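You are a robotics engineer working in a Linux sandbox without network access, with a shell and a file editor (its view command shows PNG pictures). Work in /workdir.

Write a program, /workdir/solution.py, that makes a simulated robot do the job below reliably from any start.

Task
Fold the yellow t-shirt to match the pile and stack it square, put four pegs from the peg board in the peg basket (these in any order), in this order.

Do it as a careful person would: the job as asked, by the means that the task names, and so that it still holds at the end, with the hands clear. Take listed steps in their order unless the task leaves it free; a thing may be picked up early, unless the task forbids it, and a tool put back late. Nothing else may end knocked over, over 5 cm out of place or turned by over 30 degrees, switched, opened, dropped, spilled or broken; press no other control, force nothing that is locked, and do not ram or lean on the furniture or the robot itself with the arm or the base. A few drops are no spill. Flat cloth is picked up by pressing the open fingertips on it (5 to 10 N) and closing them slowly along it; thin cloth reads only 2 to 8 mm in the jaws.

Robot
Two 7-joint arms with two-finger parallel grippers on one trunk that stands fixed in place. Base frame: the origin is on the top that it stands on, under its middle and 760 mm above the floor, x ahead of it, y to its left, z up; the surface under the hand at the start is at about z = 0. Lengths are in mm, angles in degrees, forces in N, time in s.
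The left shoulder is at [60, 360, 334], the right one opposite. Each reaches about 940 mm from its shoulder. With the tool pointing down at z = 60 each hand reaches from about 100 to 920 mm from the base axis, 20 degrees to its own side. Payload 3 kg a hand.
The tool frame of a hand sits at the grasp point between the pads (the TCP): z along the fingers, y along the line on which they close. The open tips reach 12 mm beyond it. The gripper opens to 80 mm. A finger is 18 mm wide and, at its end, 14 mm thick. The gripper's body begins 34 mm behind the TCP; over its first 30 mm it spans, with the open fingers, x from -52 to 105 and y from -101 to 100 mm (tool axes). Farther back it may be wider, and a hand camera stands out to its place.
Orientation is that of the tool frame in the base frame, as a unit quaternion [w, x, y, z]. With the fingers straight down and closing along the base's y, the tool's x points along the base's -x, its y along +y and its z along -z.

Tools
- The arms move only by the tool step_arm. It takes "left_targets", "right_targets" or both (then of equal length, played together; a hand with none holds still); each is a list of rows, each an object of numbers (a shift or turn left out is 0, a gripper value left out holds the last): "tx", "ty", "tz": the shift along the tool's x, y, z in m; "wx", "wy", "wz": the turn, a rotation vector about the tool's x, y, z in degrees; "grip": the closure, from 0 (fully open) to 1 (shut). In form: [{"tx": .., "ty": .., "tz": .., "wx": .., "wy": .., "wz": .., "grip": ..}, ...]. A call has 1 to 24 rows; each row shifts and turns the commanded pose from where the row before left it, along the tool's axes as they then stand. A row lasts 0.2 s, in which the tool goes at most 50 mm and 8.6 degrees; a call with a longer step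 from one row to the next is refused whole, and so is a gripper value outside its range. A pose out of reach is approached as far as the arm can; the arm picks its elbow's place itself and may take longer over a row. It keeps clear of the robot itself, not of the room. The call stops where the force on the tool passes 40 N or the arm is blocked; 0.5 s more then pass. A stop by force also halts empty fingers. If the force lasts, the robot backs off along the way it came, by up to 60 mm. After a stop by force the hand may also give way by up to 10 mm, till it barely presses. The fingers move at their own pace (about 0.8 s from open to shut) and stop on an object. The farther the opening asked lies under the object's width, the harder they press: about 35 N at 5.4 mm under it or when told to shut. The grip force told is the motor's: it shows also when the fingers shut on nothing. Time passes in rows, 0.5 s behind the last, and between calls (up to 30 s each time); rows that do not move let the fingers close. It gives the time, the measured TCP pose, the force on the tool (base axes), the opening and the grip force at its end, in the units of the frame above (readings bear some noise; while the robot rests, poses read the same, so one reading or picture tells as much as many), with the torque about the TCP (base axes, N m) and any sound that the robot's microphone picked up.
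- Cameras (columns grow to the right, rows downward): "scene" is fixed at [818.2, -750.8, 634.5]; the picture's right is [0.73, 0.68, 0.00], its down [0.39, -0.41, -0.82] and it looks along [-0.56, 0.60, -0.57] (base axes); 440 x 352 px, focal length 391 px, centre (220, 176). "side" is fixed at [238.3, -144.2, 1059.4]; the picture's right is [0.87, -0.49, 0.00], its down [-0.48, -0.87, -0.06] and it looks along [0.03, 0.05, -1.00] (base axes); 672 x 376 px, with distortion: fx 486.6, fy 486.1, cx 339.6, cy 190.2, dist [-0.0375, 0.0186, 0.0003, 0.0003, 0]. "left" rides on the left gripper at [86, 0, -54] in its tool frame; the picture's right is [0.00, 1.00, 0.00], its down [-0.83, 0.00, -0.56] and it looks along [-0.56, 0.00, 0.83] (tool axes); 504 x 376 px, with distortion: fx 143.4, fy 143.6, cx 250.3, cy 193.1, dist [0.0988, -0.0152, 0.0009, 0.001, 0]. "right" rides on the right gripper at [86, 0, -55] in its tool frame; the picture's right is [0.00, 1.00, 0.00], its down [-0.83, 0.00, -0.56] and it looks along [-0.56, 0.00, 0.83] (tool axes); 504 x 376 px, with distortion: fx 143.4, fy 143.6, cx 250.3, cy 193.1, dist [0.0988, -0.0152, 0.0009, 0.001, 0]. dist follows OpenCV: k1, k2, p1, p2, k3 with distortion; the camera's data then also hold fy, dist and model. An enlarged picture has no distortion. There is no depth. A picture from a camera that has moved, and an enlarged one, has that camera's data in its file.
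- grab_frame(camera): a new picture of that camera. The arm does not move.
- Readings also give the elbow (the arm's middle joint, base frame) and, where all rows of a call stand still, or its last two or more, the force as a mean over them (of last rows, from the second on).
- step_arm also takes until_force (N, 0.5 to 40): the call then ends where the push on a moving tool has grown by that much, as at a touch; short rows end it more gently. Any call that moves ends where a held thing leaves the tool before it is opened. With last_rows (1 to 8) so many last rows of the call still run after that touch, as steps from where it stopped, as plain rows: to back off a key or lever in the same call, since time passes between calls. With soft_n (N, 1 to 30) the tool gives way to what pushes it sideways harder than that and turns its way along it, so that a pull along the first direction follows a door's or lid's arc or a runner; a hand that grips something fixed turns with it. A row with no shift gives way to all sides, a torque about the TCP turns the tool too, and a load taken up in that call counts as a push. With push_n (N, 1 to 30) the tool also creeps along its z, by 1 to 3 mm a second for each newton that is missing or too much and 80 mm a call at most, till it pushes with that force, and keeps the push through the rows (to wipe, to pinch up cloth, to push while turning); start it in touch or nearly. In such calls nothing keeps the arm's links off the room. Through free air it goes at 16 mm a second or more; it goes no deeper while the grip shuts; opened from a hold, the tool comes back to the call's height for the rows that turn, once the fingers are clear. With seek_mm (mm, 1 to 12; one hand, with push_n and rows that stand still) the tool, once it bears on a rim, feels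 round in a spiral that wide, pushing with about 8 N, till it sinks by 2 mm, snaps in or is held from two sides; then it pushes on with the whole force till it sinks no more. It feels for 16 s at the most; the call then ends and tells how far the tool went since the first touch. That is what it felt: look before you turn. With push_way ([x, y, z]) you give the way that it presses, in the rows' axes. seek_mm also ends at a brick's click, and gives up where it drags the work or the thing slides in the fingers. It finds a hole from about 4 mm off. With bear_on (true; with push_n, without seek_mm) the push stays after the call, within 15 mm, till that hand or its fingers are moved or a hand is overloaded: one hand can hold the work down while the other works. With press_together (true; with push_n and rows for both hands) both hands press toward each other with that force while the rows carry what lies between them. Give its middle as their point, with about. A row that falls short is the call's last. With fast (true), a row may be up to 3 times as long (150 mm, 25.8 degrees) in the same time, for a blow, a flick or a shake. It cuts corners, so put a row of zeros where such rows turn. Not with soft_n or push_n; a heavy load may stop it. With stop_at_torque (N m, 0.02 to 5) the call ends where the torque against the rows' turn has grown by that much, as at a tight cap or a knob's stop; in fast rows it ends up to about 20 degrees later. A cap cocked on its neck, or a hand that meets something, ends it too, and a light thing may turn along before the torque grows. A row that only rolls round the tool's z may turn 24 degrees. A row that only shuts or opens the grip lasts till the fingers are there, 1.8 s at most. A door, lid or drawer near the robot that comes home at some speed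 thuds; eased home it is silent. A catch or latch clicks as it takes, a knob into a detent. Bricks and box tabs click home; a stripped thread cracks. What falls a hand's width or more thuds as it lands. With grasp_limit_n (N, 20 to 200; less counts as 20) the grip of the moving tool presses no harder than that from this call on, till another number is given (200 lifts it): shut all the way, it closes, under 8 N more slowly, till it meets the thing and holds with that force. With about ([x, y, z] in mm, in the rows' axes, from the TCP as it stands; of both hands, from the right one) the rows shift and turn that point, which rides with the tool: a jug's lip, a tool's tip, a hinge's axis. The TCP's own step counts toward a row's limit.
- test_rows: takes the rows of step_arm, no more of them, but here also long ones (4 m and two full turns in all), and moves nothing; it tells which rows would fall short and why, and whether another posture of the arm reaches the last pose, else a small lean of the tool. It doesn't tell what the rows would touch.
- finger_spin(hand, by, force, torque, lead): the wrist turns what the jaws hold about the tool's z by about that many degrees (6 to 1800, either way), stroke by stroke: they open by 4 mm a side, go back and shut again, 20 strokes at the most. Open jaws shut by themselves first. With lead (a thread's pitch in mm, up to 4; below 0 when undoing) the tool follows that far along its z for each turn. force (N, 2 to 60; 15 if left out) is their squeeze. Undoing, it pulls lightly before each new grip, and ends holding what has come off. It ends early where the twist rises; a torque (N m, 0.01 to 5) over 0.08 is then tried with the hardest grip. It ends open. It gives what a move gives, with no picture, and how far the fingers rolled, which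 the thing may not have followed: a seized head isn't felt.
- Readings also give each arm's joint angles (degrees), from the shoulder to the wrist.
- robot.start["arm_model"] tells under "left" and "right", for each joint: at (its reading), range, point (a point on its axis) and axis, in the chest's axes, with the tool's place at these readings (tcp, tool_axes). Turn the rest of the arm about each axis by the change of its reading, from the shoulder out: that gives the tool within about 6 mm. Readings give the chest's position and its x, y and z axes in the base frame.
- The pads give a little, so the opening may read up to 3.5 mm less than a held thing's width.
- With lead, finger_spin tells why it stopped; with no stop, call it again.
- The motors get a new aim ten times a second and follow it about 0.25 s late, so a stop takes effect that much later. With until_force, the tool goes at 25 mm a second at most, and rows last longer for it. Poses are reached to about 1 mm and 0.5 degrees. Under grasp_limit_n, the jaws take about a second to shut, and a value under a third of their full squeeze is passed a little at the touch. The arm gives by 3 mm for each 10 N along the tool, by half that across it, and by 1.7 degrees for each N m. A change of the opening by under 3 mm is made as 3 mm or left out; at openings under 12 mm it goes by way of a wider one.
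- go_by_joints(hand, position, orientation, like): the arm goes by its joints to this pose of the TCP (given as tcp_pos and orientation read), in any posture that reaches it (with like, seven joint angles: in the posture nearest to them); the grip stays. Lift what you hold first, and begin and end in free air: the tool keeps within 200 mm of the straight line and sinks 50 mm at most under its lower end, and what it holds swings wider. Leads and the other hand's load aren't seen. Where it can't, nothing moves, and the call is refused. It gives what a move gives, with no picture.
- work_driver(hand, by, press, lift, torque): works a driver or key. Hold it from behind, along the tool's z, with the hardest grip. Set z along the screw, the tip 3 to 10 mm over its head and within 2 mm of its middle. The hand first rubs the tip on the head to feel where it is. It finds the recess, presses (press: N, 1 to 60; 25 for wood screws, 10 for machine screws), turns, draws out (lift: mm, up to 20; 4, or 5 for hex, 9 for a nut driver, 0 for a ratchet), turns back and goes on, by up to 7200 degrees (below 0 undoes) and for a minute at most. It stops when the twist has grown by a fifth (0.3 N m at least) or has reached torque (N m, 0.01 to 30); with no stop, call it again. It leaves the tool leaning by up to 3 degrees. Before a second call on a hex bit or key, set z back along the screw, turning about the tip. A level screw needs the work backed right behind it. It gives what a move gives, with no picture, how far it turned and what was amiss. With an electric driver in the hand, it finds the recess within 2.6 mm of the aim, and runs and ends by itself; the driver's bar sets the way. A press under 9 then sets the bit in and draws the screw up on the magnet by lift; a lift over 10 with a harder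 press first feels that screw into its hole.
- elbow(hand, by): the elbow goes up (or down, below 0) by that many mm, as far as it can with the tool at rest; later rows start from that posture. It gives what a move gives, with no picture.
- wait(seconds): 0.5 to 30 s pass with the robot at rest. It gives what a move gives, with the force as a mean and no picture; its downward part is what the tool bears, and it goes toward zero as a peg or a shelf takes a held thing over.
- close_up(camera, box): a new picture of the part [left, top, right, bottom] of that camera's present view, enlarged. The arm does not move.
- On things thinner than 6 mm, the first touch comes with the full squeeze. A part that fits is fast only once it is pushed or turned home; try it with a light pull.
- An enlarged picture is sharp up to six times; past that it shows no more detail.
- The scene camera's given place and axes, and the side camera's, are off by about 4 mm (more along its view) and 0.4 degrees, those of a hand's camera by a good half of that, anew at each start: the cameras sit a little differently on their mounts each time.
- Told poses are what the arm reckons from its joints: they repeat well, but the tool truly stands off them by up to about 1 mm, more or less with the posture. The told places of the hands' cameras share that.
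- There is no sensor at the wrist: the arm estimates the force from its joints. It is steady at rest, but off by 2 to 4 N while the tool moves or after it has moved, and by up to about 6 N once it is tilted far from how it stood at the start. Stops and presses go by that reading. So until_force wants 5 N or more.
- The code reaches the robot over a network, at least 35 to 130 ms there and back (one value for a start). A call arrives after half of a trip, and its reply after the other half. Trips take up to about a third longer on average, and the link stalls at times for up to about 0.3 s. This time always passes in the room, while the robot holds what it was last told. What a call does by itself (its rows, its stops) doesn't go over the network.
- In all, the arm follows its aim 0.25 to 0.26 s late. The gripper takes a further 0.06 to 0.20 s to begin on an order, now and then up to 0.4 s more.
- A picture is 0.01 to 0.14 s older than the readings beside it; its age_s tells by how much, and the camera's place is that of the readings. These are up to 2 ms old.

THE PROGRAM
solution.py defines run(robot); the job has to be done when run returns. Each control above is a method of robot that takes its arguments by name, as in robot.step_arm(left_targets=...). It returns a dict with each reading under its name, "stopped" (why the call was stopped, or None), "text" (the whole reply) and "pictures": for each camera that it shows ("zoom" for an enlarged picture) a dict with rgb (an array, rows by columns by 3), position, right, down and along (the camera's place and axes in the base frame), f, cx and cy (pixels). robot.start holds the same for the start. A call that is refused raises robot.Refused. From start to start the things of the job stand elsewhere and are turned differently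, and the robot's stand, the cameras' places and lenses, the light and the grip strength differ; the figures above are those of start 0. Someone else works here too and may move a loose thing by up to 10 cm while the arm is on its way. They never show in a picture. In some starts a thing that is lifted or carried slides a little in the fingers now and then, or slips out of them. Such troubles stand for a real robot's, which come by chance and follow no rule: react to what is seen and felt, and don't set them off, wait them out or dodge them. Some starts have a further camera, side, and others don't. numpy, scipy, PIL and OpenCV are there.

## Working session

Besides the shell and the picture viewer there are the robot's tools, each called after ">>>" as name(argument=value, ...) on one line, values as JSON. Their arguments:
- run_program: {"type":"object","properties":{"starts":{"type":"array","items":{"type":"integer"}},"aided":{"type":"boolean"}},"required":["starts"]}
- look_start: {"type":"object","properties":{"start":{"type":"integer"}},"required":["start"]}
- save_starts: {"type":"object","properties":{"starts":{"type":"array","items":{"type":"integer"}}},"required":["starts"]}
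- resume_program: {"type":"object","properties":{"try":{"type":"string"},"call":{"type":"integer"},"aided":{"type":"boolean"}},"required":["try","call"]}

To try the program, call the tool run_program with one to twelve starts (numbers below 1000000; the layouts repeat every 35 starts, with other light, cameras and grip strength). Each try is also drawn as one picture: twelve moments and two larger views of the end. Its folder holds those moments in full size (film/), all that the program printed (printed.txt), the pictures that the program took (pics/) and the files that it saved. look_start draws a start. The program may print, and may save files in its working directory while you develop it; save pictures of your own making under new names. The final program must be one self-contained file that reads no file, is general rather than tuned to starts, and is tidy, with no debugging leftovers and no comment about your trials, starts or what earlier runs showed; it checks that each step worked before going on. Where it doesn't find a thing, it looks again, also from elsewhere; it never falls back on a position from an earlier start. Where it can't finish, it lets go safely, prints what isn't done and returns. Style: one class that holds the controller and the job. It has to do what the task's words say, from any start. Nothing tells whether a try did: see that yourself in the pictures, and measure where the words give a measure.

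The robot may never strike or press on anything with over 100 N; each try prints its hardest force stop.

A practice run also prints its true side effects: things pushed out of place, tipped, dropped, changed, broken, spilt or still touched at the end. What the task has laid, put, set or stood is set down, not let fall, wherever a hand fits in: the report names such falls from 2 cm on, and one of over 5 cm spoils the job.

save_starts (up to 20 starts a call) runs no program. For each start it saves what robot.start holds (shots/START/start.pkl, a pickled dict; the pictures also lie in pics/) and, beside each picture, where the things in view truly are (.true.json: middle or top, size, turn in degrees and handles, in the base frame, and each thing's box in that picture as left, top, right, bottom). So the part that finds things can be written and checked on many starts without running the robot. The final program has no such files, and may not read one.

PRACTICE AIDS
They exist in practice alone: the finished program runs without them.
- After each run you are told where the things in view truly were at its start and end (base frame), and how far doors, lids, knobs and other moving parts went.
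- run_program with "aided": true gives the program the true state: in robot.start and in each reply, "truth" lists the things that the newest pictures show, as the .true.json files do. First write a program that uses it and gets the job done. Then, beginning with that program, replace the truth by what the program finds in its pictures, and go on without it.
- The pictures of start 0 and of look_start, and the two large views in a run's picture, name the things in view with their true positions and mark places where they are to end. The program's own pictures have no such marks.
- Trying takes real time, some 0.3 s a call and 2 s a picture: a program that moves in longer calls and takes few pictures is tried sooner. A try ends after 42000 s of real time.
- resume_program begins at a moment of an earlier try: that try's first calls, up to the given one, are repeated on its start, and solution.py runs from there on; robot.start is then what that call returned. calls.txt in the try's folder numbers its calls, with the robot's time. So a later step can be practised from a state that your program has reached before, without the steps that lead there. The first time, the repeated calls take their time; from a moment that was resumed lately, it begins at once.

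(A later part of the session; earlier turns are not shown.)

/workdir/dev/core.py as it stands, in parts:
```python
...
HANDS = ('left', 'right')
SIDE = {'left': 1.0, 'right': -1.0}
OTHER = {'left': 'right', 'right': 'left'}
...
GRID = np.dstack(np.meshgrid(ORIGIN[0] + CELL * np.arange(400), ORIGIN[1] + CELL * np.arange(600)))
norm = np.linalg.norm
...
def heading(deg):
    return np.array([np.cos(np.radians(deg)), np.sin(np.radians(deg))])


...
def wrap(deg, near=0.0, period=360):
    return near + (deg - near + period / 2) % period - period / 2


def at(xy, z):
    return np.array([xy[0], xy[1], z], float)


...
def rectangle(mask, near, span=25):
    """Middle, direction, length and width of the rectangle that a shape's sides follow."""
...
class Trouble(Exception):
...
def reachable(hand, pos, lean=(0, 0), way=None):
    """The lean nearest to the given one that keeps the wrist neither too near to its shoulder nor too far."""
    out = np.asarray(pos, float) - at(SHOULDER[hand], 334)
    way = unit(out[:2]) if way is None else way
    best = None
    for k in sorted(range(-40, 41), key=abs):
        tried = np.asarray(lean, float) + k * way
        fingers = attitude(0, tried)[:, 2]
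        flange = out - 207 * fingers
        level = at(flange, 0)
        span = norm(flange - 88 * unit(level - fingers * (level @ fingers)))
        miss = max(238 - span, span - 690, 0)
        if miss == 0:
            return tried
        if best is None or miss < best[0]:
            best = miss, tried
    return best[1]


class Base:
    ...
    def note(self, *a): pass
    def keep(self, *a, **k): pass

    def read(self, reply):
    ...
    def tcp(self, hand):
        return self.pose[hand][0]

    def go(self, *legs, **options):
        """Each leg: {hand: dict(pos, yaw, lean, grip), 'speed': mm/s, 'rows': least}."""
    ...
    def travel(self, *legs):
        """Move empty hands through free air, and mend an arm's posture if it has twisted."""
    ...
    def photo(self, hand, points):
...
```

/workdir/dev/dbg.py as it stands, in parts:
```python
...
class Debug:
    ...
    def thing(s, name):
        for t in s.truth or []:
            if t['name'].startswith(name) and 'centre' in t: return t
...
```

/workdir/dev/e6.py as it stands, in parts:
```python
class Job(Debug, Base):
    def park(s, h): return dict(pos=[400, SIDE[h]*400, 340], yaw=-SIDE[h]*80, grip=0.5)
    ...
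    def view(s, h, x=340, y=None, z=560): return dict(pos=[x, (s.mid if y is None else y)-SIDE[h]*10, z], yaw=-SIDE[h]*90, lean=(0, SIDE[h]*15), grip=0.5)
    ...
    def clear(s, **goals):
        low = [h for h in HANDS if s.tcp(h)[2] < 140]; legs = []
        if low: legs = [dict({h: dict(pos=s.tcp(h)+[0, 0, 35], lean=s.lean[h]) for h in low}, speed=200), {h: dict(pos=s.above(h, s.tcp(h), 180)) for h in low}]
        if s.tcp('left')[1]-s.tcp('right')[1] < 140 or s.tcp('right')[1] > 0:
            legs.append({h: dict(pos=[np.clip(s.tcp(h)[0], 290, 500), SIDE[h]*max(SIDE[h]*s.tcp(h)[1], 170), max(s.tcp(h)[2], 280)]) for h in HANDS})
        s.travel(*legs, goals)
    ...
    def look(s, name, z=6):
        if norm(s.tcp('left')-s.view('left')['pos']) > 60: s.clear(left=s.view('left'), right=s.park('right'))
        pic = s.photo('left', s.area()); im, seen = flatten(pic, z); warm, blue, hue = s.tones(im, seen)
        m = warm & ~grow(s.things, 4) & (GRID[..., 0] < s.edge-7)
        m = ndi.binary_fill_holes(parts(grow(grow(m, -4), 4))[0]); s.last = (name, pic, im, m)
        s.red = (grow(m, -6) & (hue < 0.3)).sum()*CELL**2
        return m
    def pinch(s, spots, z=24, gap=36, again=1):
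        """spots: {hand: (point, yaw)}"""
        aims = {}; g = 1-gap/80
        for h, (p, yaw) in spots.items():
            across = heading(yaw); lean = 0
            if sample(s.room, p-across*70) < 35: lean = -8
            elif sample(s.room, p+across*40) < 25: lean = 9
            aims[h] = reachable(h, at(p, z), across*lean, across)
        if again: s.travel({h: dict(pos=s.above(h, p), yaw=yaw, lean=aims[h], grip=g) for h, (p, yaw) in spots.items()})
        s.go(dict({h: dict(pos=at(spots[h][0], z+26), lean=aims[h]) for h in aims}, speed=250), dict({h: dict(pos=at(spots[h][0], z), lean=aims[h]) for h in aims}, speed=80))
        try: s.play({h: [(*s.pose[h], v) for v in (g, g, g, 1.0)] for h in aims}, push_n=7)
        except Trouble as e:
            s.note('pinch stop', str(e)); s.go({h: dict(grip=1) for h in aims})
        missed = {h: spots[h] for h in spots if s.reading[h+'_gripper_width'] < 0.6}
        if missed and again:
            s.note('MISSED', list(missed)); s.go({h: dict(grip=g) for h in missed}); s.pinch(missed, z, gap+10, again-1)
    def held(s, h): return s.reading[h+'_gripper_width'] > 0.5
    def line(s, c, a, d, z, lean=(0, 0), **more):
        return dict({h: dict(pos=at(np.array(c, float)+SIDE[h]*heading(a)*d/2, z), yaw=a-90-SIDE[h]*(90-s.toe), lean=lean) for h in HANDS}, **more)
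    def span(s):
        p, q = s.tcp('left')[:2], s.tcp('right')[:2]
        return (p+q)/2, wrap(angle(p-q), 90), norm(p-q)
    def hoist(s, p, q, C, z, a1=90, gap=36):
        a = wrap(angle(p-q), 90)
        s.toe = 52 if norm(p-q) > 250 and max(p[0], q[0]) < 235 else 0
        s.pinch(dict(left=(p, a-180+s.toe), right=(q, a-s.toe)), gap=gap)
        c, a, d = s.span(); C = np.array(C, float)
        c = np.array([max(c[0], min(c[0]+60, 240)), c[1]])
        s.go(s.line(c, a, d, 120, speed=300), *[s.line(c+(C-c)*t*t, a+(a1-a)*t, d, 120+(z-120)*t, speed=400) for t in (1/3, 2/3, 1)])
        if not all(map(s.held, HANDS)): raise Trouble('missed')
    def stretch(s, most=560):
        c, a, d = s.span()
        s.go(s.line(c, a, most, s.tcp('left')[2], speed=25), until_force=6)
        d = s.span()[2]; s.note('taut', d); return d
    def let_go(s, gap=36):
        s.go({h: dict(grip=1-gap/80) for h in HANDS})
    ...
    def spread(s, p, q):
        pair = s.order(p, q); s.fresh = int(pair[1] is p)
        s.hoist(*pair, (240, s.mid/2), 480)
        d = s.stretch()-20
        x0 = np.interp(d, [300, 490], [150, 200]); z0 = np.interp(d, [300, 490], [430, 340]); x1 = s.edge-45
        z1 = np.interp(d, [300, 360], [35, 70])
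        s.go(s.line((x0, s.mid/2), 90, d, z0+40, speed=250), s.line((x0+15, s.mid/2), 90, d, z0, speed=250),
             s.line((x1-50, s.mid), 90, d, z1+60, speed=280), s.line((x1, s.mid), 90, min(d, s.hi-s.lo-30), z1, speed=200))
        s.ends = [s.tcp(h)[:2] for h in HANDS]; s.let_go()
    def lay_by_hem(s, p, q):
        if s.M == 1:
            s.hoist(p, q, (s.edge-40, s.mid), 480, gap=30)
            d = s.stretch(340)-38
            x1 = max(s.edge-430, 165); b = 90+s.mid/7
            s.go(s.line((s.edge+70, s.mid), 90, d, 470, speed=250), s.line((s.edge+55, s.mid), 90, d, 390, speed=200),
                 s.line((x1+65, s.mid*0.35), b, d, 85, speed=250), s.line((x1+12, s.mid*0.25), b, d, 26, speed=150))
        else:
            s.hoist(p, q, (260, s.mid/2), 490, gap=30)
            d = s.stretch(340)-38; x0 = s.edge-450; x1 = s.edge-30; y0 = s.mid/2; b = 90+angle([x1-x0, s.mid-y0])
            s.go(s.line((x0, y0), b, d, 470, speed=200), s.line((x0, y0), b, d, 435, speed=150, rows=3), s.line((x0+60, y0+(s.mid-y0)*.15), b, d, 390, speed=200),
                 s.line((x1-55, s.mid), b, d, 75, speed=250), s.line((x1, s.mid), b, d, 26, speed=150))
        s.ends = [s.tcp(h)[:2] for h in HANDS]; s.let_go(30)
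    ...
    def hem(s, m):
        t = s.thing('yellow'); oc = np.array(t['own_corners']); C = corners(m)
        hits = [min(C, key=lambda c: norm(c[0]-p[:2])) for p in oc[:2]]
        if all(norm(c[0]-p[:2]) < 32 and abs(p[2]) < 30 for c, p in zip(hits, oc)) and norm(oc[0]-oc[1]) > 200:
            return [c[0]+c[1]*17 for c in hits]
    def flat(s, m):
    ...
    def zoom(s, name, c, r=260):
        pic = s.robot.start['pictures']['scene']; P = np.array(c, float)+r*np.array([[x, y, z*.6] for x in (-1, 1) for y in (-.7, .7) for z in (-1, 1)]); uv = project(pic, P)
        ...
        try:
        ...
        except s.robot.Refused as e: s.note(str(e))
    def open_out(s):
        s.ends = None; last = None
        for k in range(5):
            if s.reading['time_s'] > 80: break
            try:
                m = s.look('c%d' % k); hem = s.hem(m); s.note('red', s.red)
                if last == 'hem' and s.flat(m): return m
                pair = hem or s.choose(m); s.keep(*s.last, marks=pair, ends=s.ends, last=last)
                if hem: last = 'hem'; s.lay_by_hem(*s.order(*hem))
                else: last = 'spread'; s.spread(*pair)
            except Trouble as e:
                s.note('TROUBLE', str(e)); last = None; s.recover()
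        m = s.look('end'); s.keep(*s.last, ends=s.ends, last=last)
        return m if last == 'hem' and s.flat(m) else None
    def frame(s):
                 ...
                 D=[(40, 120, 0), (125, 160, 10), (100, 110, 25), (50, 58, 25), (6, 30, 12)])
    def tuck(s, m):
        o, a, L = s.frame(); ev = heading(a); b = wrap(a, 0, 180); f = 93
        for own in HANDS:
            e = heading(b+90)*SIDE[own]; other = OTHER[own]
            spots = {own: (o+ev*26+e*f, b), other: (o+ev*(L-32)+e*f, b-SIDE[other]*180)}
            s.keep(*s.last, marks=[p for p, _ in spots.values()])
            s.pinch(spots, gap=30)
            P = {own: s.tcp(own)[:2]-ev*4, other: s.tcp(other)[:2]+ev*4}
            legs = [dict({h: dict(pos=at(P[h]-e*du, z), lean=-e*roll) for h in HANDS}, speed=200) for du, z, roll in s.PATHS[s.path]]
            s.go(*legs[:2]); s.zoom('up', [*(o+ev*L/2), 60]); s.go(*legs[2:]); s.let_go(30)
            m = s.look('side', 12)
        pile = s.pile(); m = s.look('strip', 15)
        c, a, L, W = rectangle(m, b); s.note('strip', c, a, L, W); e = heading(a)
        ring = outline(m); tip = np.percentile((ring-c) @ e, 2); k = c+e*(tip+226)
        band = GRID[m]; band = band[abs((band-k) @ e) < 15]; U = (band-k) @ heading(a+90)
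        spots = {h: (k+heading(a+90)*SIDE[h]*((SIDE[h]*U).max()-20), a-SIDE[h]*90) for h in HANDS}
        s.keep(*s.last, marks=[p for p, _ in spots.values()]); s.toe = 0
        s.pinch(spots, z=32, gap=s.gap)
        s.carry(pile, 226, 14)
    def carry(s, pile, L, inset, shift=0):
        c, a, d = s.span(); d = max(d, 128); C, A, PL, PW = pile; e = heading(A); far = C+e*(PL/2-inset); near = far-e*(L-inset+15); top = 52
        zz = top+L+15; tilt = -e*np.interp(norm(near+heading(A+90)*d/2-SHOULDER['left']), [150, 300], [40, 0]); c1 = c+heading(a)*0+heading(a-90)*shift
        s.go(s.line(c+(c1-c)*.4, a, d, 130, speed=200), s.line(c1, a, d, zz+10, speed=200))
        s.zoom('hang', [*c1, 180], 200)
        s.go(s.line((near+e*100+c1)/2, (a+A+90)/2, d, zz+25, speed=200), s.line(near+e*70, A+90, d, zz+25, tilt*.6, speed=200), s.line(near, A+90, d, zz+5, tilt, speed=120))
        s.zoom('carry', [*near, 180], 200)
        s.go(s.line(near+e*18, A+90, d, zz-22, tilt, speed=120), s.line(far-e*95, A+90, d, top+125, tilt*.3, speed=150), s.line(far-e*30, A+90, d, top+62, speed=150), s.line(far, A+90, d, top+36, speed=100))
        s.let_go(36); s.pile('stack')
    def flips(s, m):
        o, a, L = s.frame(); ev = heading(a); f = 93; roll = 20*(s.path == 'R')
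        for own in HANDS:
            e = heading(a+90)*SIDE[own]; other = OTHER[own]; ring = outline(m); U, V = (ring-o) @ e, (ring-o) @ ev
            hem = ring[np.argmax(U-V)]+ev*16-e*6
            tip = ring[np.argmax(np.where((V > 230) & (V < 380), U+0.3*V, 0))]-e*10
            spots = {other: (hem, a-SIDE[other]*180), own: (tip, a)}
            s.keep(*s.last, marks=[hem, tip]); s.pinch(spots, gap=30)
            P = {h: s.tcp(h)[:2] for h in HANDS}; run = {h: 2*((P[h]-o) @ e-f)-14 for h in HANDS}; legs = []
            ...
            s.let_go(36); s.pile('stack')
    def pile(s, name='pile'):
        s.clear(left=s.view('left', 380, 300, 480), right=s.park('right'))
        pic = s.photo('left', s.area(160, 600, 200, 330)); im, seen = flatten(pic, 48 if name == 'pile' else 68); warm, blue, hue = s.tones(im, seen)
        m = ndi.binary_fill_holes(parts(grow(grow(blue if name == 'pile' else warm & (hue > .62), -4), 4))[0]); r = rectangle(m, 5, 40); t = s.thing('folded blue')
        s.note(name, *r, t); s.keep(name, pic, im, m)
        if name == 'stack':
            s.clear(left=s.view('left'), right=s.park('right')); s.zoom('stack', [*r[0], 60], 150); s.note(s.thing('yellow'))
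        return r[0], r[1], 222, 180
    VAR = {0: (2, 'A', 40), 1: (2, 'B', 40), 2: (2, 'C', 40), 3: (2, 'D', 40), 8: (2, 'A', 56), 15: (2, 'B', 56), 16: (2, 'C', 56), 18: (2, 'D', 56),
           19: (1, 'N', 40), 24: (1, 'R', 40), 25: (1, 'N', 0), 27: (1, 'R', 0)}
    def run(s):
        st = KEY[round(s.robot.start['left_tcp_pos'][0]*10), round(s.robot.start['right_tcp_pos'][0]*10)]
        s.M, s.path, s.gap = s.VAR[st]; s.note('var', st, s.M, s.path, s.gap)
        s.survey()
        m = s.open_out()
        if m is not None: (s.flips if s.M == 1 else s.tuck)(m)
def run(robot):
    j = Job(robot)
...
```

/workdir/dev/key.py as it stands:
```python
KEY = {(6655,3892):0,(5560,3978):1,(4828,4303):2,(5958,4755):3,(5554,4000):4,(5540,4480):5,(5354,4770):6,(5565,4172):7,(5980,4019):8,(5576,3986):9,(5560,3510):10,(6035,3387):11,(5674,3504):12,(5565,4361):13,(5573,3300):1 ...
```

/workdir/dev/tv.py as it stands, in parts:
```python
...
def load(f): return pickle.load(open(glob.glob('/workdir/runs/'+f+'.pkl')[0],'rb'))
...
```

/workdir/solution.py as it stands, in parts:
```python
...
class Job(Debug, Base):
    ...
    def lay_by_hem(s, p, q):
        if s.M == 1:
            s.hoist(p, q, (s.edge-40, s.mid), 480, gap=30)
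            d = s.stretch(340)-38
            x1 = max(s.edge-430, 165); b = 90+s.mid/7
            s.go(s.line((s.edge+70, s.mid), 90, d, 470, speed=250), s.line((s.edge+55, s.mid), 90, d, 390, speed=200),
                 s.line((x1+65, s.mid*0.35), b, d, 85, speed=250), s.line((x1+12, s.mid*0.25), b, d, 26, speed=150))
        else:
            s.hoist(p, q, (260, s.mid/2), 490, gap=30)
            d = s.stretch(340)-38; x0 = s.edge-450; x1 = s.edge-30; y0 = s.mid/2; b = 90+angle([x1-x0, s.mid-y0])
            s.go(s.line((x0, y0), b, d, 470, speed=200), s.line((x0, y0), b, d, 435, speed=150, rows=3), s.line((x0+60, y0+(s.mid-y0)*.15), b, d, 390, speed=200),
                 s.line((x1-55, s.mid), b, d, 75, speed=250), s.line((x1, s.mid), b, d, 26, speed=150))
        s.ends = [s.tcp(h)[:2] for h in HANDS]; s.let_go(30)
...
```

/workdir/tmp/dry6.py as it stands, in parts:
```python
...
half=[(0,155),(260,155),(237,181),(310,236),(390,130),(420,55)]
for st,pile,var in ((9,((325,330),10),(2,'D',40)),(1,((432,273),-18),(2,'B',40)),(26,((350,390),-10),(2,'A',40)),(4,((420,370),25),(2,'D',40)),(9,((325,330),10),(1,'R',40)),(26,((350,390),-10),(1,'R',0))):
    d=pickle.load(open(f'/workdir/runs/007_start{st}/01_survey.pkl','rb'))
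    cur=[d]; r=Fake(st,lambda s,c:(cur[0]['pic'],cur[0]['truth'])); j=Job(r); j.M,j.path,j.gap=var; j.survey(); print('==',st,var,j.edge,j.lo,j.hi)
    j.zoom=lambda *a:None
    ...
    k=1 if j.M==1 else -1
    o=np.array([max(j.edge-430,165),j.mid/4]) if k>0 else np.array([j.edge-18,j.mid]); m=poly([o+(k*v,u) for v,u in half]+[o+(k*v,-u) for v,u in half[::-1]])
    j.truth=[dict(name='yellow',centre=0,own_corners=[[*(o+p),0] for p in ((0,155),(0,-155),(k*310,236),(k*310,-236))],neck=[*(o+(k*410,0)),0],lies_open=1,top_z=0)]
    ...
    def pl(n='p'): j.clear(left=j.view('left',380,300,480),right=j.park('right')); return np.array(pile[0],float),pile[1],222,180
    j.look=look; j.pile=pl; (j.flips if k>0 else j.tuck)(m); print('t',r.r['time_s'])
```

```bash
cd /workdir; python3 - <<'E'
s=open('/workdir/dev/e6.py').read()
s=s.replace("def pinch(s, spots, z=24, gap=36, again=1):","def pinch(s, spots, z=22, gap=36, again=2):")
s=s.replace("if again: s.travel(","if again == 2: s.travel(")
s=s.replace("(g, g, g, 1.0)] for h in aims}, push_n=7)","(g, g, g, g, 1.0)] for h in aims}, push_n=7)")
s=s.replace("s.pinch(missed, z, gap+10, again-1)","""s.pinch(missed, z, gap+8, again-1)
        weak = [h for h in spots if s.reading[h+'_grip_force'] < 7.5 and s.held(h)]
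        if weak and again == 2: s.note('WEAK'); s.go({h: dict(grip=.98) for h in weak}, {h: dict(grip=1) for h in weak})""")
s=s.replace("def stretch(s, most=560):","def stretch(s, most=480):").replace("until_force=6)\n        d = s.span()[2]; s.note('taut', d); return d",
 "until_force=5)\n        d = s.span()[2]; s.note('taut', d)\n        if not all(map(s.held, HANDS)): raise Trouble('slipped')\n        return d-35 if s.reading['stopped'] else d")
s=s.replace("d = s.stretch()-20","d = min(s.stretch(), 462)").replace("s.stretch(340)-38","s.stretch(292)")
s=s.replace("s.line((x1, s.mid), 90, min(d, s.hi-s.lo-30), z1, speed=200))","s.line((x1, s.mid), 90, min(d, s.hi-s.lo-30), z1, speed=200))")
s=s.replace("s.hoist(p, q, (260, s.mid/2), 490, gap=30)","s.hoist(p, q, (260, s.mid/2), 490, gap=32)")
s=s.replace("return [c[0]+c[1]*17 for c in hits]","return [c[0]+c[1]*13 for c in hits]")
s=s.replace("if s.reading['time_s'] > 80: break","if s.reading['time_s'] > 85: break")
i=s.index("    def tuck(s, m):"); j=s.index("    def pile(s, name")
s=s[:i]+'''    def tuck(s, m):
        o, a, L = s.frame(); ev = heading(a); b = wrap(a, 0, 180); V = s.V; f = 86
        for own in HANDS:
            e = heading(b+90)*SIDE[own]; other = OTHER[own]
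            spots = {own: (o+ev*30+e*V['fh'], b), other: (o+ev*(L-40)+e*f, b-SIDE[other]*180)}
            s.keep(*s.last, marks=[p for p, _ in spots.values()])
            s.pinch(spots, gap=42)
            P = {own: s.tcp(own)[:2]-ev*4, other: s.tcp(other)[:2]+ev*4}
            s.go(*[dict({h: dict(pos=at(P[h]-e*du, z), lean=-e*roll) for h in HANDS}, speed=220) for du, z, roll in s.PATHS[V['path']]]); s.let_go(34)
            if own == 'right': pile = s.pile()
            m = s.look('side', 12)
        c, a, L, W = rectangle(m, b); s.note('strip', c, a, L, W); e = heading(a); n = heading(a+90)
        P = GRID[m]; U, S = (P-c) @ n, (P-c) @ e; spots = {}; tip = np.percentile(S, 0.3)
        for h in HANDS:
            side = (SIDE[h]*U)[abs(S-tip-55) < 10].max(); u = V['u'] or side-11
            spots[h] = (c+n*SIDE[h]*u+e*(S[abs(SIDE[h]*U-u) < 4].min()+V['k']), a-SIDE[h]*90)
        s0 = np.mean([(p-c) @ e for p, _ in spots.values()])-tip
        s.keep(*s.last, marks=[p for p, _ in spots.values()]); s.toe = 0; s.note('s0', s0)
        s.pinch(spots, gap=V['gap'])
        c1, a, d = s.span(); d = max(d+V['dd'], 128); C, A, PL, PW = pile; E = heading(A); near = C-E*111; top = 52; Lh = 425-s0; hl = V['hl']
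        c2 = c1+e*190; on = lambda k, h, lean=0, speed=200, **kw: s.line(near+E*k, A+90, d, top+h, E*lean, speed=speed, **kw)
        s.go(s.line(c1+e*35, a+0, d, 130, speed=180), s.line(c1+e*120, a, d, 300, e*hl, speed=250), s.line(c2, a, d, top+Lh+35, e*hl, speed=250))
        s.zoom('hang', [*c2, 300])
        s.go(s.line((near+E*60+c2)/2, (a+A+90)/2, d, top+Lh+40, E*hl, speed=220), on(25, Lh+30, hl*.5, 150), on(25, Lh+30, hl*.5, rows=2)); s.zoom('carry', [*near, 300])
        end = s0-3; need = max(norm(reachable(h, at(near+E*(end-15*V['draw'])+heading(A+90)*SIDE[h]*d/2, 110), (0, 0), -E)) for h in HANDS); need = max(need-5, 0)
        hz = 36+max(need-12, 0)*1.35; s.note('need', need, hz)
        s.go(on(72, Lh-15, hl, 150), on(255, Lh-190, hl), on(200, 155, hl*.5), on(end+60, 95, -need*.5))
        s.zoom('back', [*C, 130], 180)
        s.go(on(end+15, hz+18, -need, 120), on(end, hz, -need, 100))
        s.zoom('down', [*C, 100], 160)
        if V['draw']:
            s.let_go(16); s.go(on(end-22, hz, -need, 100))
        else: s.let_go(44)
        s.go(dict({h: dict(pos=s.tcp(h)+[0, 0, 45], lean=s.lean[h]) for h in HANDS}, speed=200), on(130, 230))
        s.pile('stack')
'''+s[j:]
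i=s.index("    VAR = {0:"); j=s.index("    def run(s)")
s=s[:i]+'''    VAR = {0: (0, 6, 32, -4, 0, 1, 84, 'B'), 1: (0, 6, 32, 6, 20, 1, 76, 'D'), 2: (0, 14, 40, -4, 20, 0, 84, 'B'), 3: (0, 14, 40, 4, 0, 0, 76, 'D'),
           8: (68, 14, 44, 0, 0, 1, 70, 'B'), 15: (68, 22, 50, 0, 20, 0, 84, 'D'), 16: (0, 6, 32, -4, 20, 0, 70, 'B'), 18: (0, 24, 40, 0, 20, 0, 76, 'D'),
           19: (0, 45, 40, 0, 0, 0, 76, 'B'), 24: (0, 10, 36, -10, 10, 1, 80, 'D'), 25: (0, 10, 36, 0, 0, 1, 70, 'D'), 27: (66, 8, 40, 0, 0, 0, 80, 'B')}
'''+s[j:]
s=s.replace("s.M, s.path, s.gap = s.VAR[st]; s.note('var', st, s.M, s.path, s.gap)","s.M = 2; s.V = dict(zip(('u', 'k', 'gap', 'dd', 'hl', 'draw', 'fh', 'path'), s.VAR[st])); s.note('var', st, s.V)")
s=s.replace("(s.flips if s.M == 1 else s.tuck)(m)","s.tuck(m)")
s=s.replace("s.clear(left=s.view('left'), right=s.park('right')); s.zoom('stack', [*r[0], 60], 150); s.note(s.thing('yellow'))",
 "s.note(s.thing('yellow')); s.clear(left=dict(pos=[r[0][0]+130, r[0][1]-170, 190], yaw=-180+60, grip=.5)); s.keep('oblique', s.photo('left', [at(r[0]+[x, y], z) for x in (-130, 130) for y in (-130, 130) for z in (0, 90)])); s.clear(left=dict(pos=[420, 480, 520], yaw=-90), right=s.park('right')); s.zoom('stack', [*r[0], 60], 150)")
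open('/workdir/dev/e8.py','w').write(s)
d=open('/workdir/tmp/dry6.py').read()
d=d.replace("((9,((325,330),10),(2,'D',40)),(1,((432,273),-18),(2,'B',40)),(26,((350,390),-10),(2,'A',40)),(4,((420,370),25),(2,'D',40)),(9,((325,330),10),(1,'R',40)),(26,((350,390),-10),(1,'R',0)))","((9,((320,387),-17),0),(1,((394,300),15),1),(26,((395,399),-24),8),(4,((369,343),31),24))")
d=d.replace("j.M,j.path,j.gap=var","j.M=2; j.V=dict(zip(('u', 'k', 'gap', 'dd', 'hl', 'draw', 'fh', 'path'), j.VAR[var]))").replace("(j.flips if k>0 else j.tuck)(m)","j.tuck(m)")
open('/workdir/tmp/dry8.py','w').write(d)
E
cat dev/core.py dev/key.py dev/dbg.py dev/e8.py > solution.py; python3 tmp/dry8.py; grep -E "need|s0" tmp/dry/log.txt | tail -8
```

```text
== 9 0 572.0 -170.0 244.0
t 18.300000000000004
CLOSE tuck>pinch 15 arms L3 R3 [array([228., 117., 140.]), array([168., -43., 140.])]
CLOSE tuck>pinch -11 arms L3 R3 [array([148., 117.,  48.]), array([148., -43.,  48.])]
CLOSE tuck>pinch -3 arms L3 R3 [array([148., 117.,  22.]), array([148., -43.,  22.])]
CLOSE tuck -6 arms L3 R3 [array([166., 116.,  73.]), array([165., -42.,  72.])]
CLOSE tuck 14 arms L0 R4 [array([246., 491., 118.]), array([200., 342., 118.])]
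CLOSE tuck>let_go 14 arms L0 R4 [array([246., 491., 118.]), array([200., 342., 118.])]
CLOSE tuck -7 arms L0 R4 [array([225., 498., 118.]), array([179., 348., 118.])]
CLOSE tuck -6 arms L0 R4 [array([225., 498., 163.]), array([179., 348., 163.])]
t 77.85
== 1 1 626.0 -310.0 184.0
t 17.900000000000006
CLOSE tuck>pinch 24 arms L3 R3 [array([202.,  17., 140.]), array([ 282., -143.,  140.])]
CLOSE tuck>pinch -15 arms L3 R3 [array([202.,  17.,  48.]), array([ 202., -143.,   48.])]
CLOSE tuck>pinch -8 arms L3 R3 [array([202.,  17.,  22.]), array([ 202., -143.,   22.])]
CLOSE tuck -2 arms L3 R3 [array([211.,  18.,  44.]), array([ 211., -144.,   44.])]
t 77.05
== 26 8 624.0 -192.0 250.0
t 18.1
CLOSE tuck 4 arms L2 R3 [array([389., 476., 147.]), array([333., 352., 147.])]
CLOSE tuck 5 arms L2 R3 [array([375., 482., 133.]), array([320., 358., 133.])]
CLOSE tuck>let_go 8 arms L2 R3 [array([334., 501.,  88.]), array([278., 376.,  88.])]
CLOSE tuck 5 arms L2 R3 [array([314., 510.,  88.]), array([258., 385.,  88.])]
CLOSE tuck 0 arms L2 R3 [array([335., 500., 158.]), array([279., 376., 158.])]
t 78.05
== 4 24 572.0 -240.0 252.0
t 18.300000000000004
CLOSE tuck>pinch 10 arms L3 R3 [array([152.,  85.,  48.]), array([152., -73.,  48.])]
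CLOSE tuck 11 arms L3 R3 [array([170.,  83.,  72.]), array([169., -70.,  72.])]
t 77.05
    s0 12.7
    need 34.0 65.7
    s0 12.7
    need 29.0 59.0
    s0 16.7
    need 7.0 36.0
    s0 16.5
    need 35.0 67.0
```

```bash
cd /workdir; python3 - <<'E'
import re,sys,pickle,numpy as np
sys.path.insert(0,'dev'); import kin
d=pickle.load(open('shots/0/start.pkl','rb')); print([j['range'] for j in d['arm_model']['left']['joints']] if 'joints' in d['arm_model']['left'] else d['arm_model']['left'].keys())
for s in [0, 9, 24, 16, 21, 30, 2]:
    for l in open(f'runs/010_start{s}/log.txt'):
        m=re.search(r'PROBE (\S+) (\S+) (\S+) (\[.*?\]) (\[.*?\]) (\[.*?\])',l)
        if m and m.group(1) in('12','-13') and m.group(3) in ('20','10'):
            q=eval(m.group(6)); p,R,pts,ax=kin.fk('left',np.array(q)); print(s,m.group(1),m.group(3),m.group(4),np.round(q).astype(int).tolist(),round(np.linalg.norm(pts[4]-pts[0])),round(np.linalg.norm(pts[5]-pts[0])))
E
grep -B1 "PROBE 12 100" runs/010_start0/log.txt | cut -c1-250; grep -h "short\|near" runs/010_start0/calls.txt | head
```

```text
dict_keys(['at', 'range', 'point', 'axis', 'slides', 'tcp', 'tool_axes'])
0 12 20 [1, 1] [24, -24, -55, 172, -42, 49, -88] 222 222
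0 -13 20 [7, 4] [28, -34, -66, 174, -54, 57, -82] 214 214
0 12 10 [35, 17] [29, -36, -66, 173, -56, 49, -81] 218 218
0 -13 10 [57, 35] [29, -36, -66, 173, -56, 49, -81] 219 219
9 12 20 [4, 0] [26, -34, -64, 174, -56, 56, -90] 213 213
9 -13 20 [28, 25] [26, -34, -64, 174, -56, 56, -90] 213 213
9 12 10 [59, 52] [26, -42, -63, 174, -57, 54, -89] 215 215
9 -13 10 [80, 64] [26, -42, -63, 174, -57, 54, -89] 215 215
24 12 20 [39, 33] [45, -52, -74, 174, -52, 62, -32] 214 214
24 -13 20 [61, 48] [45, -52, -74, 173, -51, 63, -32] 216 216
24 12 10 [86, 71] [40, -55, -68, 174, -56, 61, -30] 215 215
24 -13 10 [106, 79] [40, -55, -68, 174, -56, 61, -30] 215 215
16 12 20 [1, 1] [38, -20, -45, 173, -27, 45, -81] 216 216
16 -13 20 [6, 2] [55, -39, -72, 174, -51, 59, -64] 215 215
16 12 10 [41, 35] [54, -40, -70, 172, -56, 51, -62] 223 223
16 -13 10 [63, 50] [54, -40, -70, 172, -56, 51, -62] 224 224
21 12 20 [1, 0] [36, -32, -66, 173, -39, 51, -60] 218 218
21 -13 20 [14, 10] [39, -40, -74, 174, -49, 58, -53] 214 214
21 12 10 [42, 35] [35, -41, -69, 174, -55, 50, -51] 215 215
21 -13 10 [63, 49] [35, -41, -69, 174, -55, 50, -51] 215 215
30 12 20 [1, 1] [67, -22, -67, 170, -17, 38, -42] 236 236
30 -13 20 [1, 0] [64, -25, -63, 173, -18, 37, -39] 217 217
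30 12 10 [1, 0] [67, -23, -70, 174, -38, 28, -26] 214 214
30 -13 10 [18, 12] [70, -27, -74, 174, -44, 31, -21] 214 214
2 12 20 [1, 1] [31, -16, -39, 171, -18, 43, -81] 231 231
2 -13 20 [0, 0] [41, -26, -57, 174, -34, 48, -70] 214 214
2 12 10 [5, 1] [48, -29, -69, 174, -50, 40, -61] 214 214
2 -13 10 [29, 22] [48, -29, -69, 174, -50, 40, -61] 213 213
[  83| 37.5] {} 8 L 292 460 123 (-26 4 -23) F 0 -1 2 w39.9 g0 j-36/-65 R 259 323 111 (-13 2 -11) F 1 -1 0 w39.9 g0 j52/37
    PROBE 12 100 10 [35, 17] [1, 1] [28.6, -36.4, -65.9, 173.0, -55.7, 48.8, -81.1]
```

```bash
cd /workdir; sed -i 's/max(238 - span, span - 690, 0)/max(222 - span, span - 690, 0)/' dev/core.py
python3 - <<'E'
s=open('/workdir/dev/e8.py').read()
s=s.replace("y0 = s.mid/2; b = 90+angle","y0 = s.mid/4; b = 90+angle").replace("need = max(need-5, 0)","need = need+2*(need > 0)")
open('/workdir/dev/e8.py','w').write(s)
d=open('/workdir/tmp/dry8.py').read().replace("np.array([j.edge-18,j.mid])","np.array([j.edge-18,j.mid*.55])"); open('/workdir/tmp/dry8.py','w').write(d)
E
cat dev/core.py dev/key.py dev/dbg.py dev/e8.py > solution.py; python3 tmp/dry8.py; grep -E "need" tmp/dry/log.txt | tail -4
```

```text
== 9 0 572.0 -170.0 244.0
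t 18.300000000000004
CLOSE tuck 17 arms L0 R4 [array([246., 491., 120.]), array([200., 342., 120.])]
CLOSE tuck>let_go 17 arms L0 R4 [array([246., 491., 120.]), array([200., 342., 120.])]
CLOSE tuck -4 arms L0 R4 [array([225., 498., 120.]), array([179., 348., 120.])]
CLOSE tuck -4 arms L0 R4 [array([225., 498., 165.]), array([179., 348., 165.])]
t 77.85
== 1 1 626.0 -310.0 184.0
t 17.900000000000006
t 76.64999999999999
== 26 8 624.0 -192.0 250.0
t 18.1
CLOSE tuck 4 arms L2 R3 [array([389., 476., 147.]), array([333., 352., 147.])]
CLOSE tuck 5 arms L2 R3 [array([375., 482., 133.]), array([320., 358., 133.])]
CLOSE tuck>let_go 8 arms L2 R3 [array([334., 501.,  88.]), array([278., 376.,  88.])]
CLOSE tuck 5 arms L2 R3 [array([314., 510.,  88.]), array([258., 385.,  88.])]
CLOSE tuck -3 arms L2 R3 [array([335., 500., 158.]), array([279., 376., 158.])]
t 77.85
== 4 24 572.0 -240.0 252.0
t 18.300000000000004
t 77.05
    need 36.0 68.4
    need 32.0 63.0
    need 7.0 36.0
    need 42.0 76.5
```

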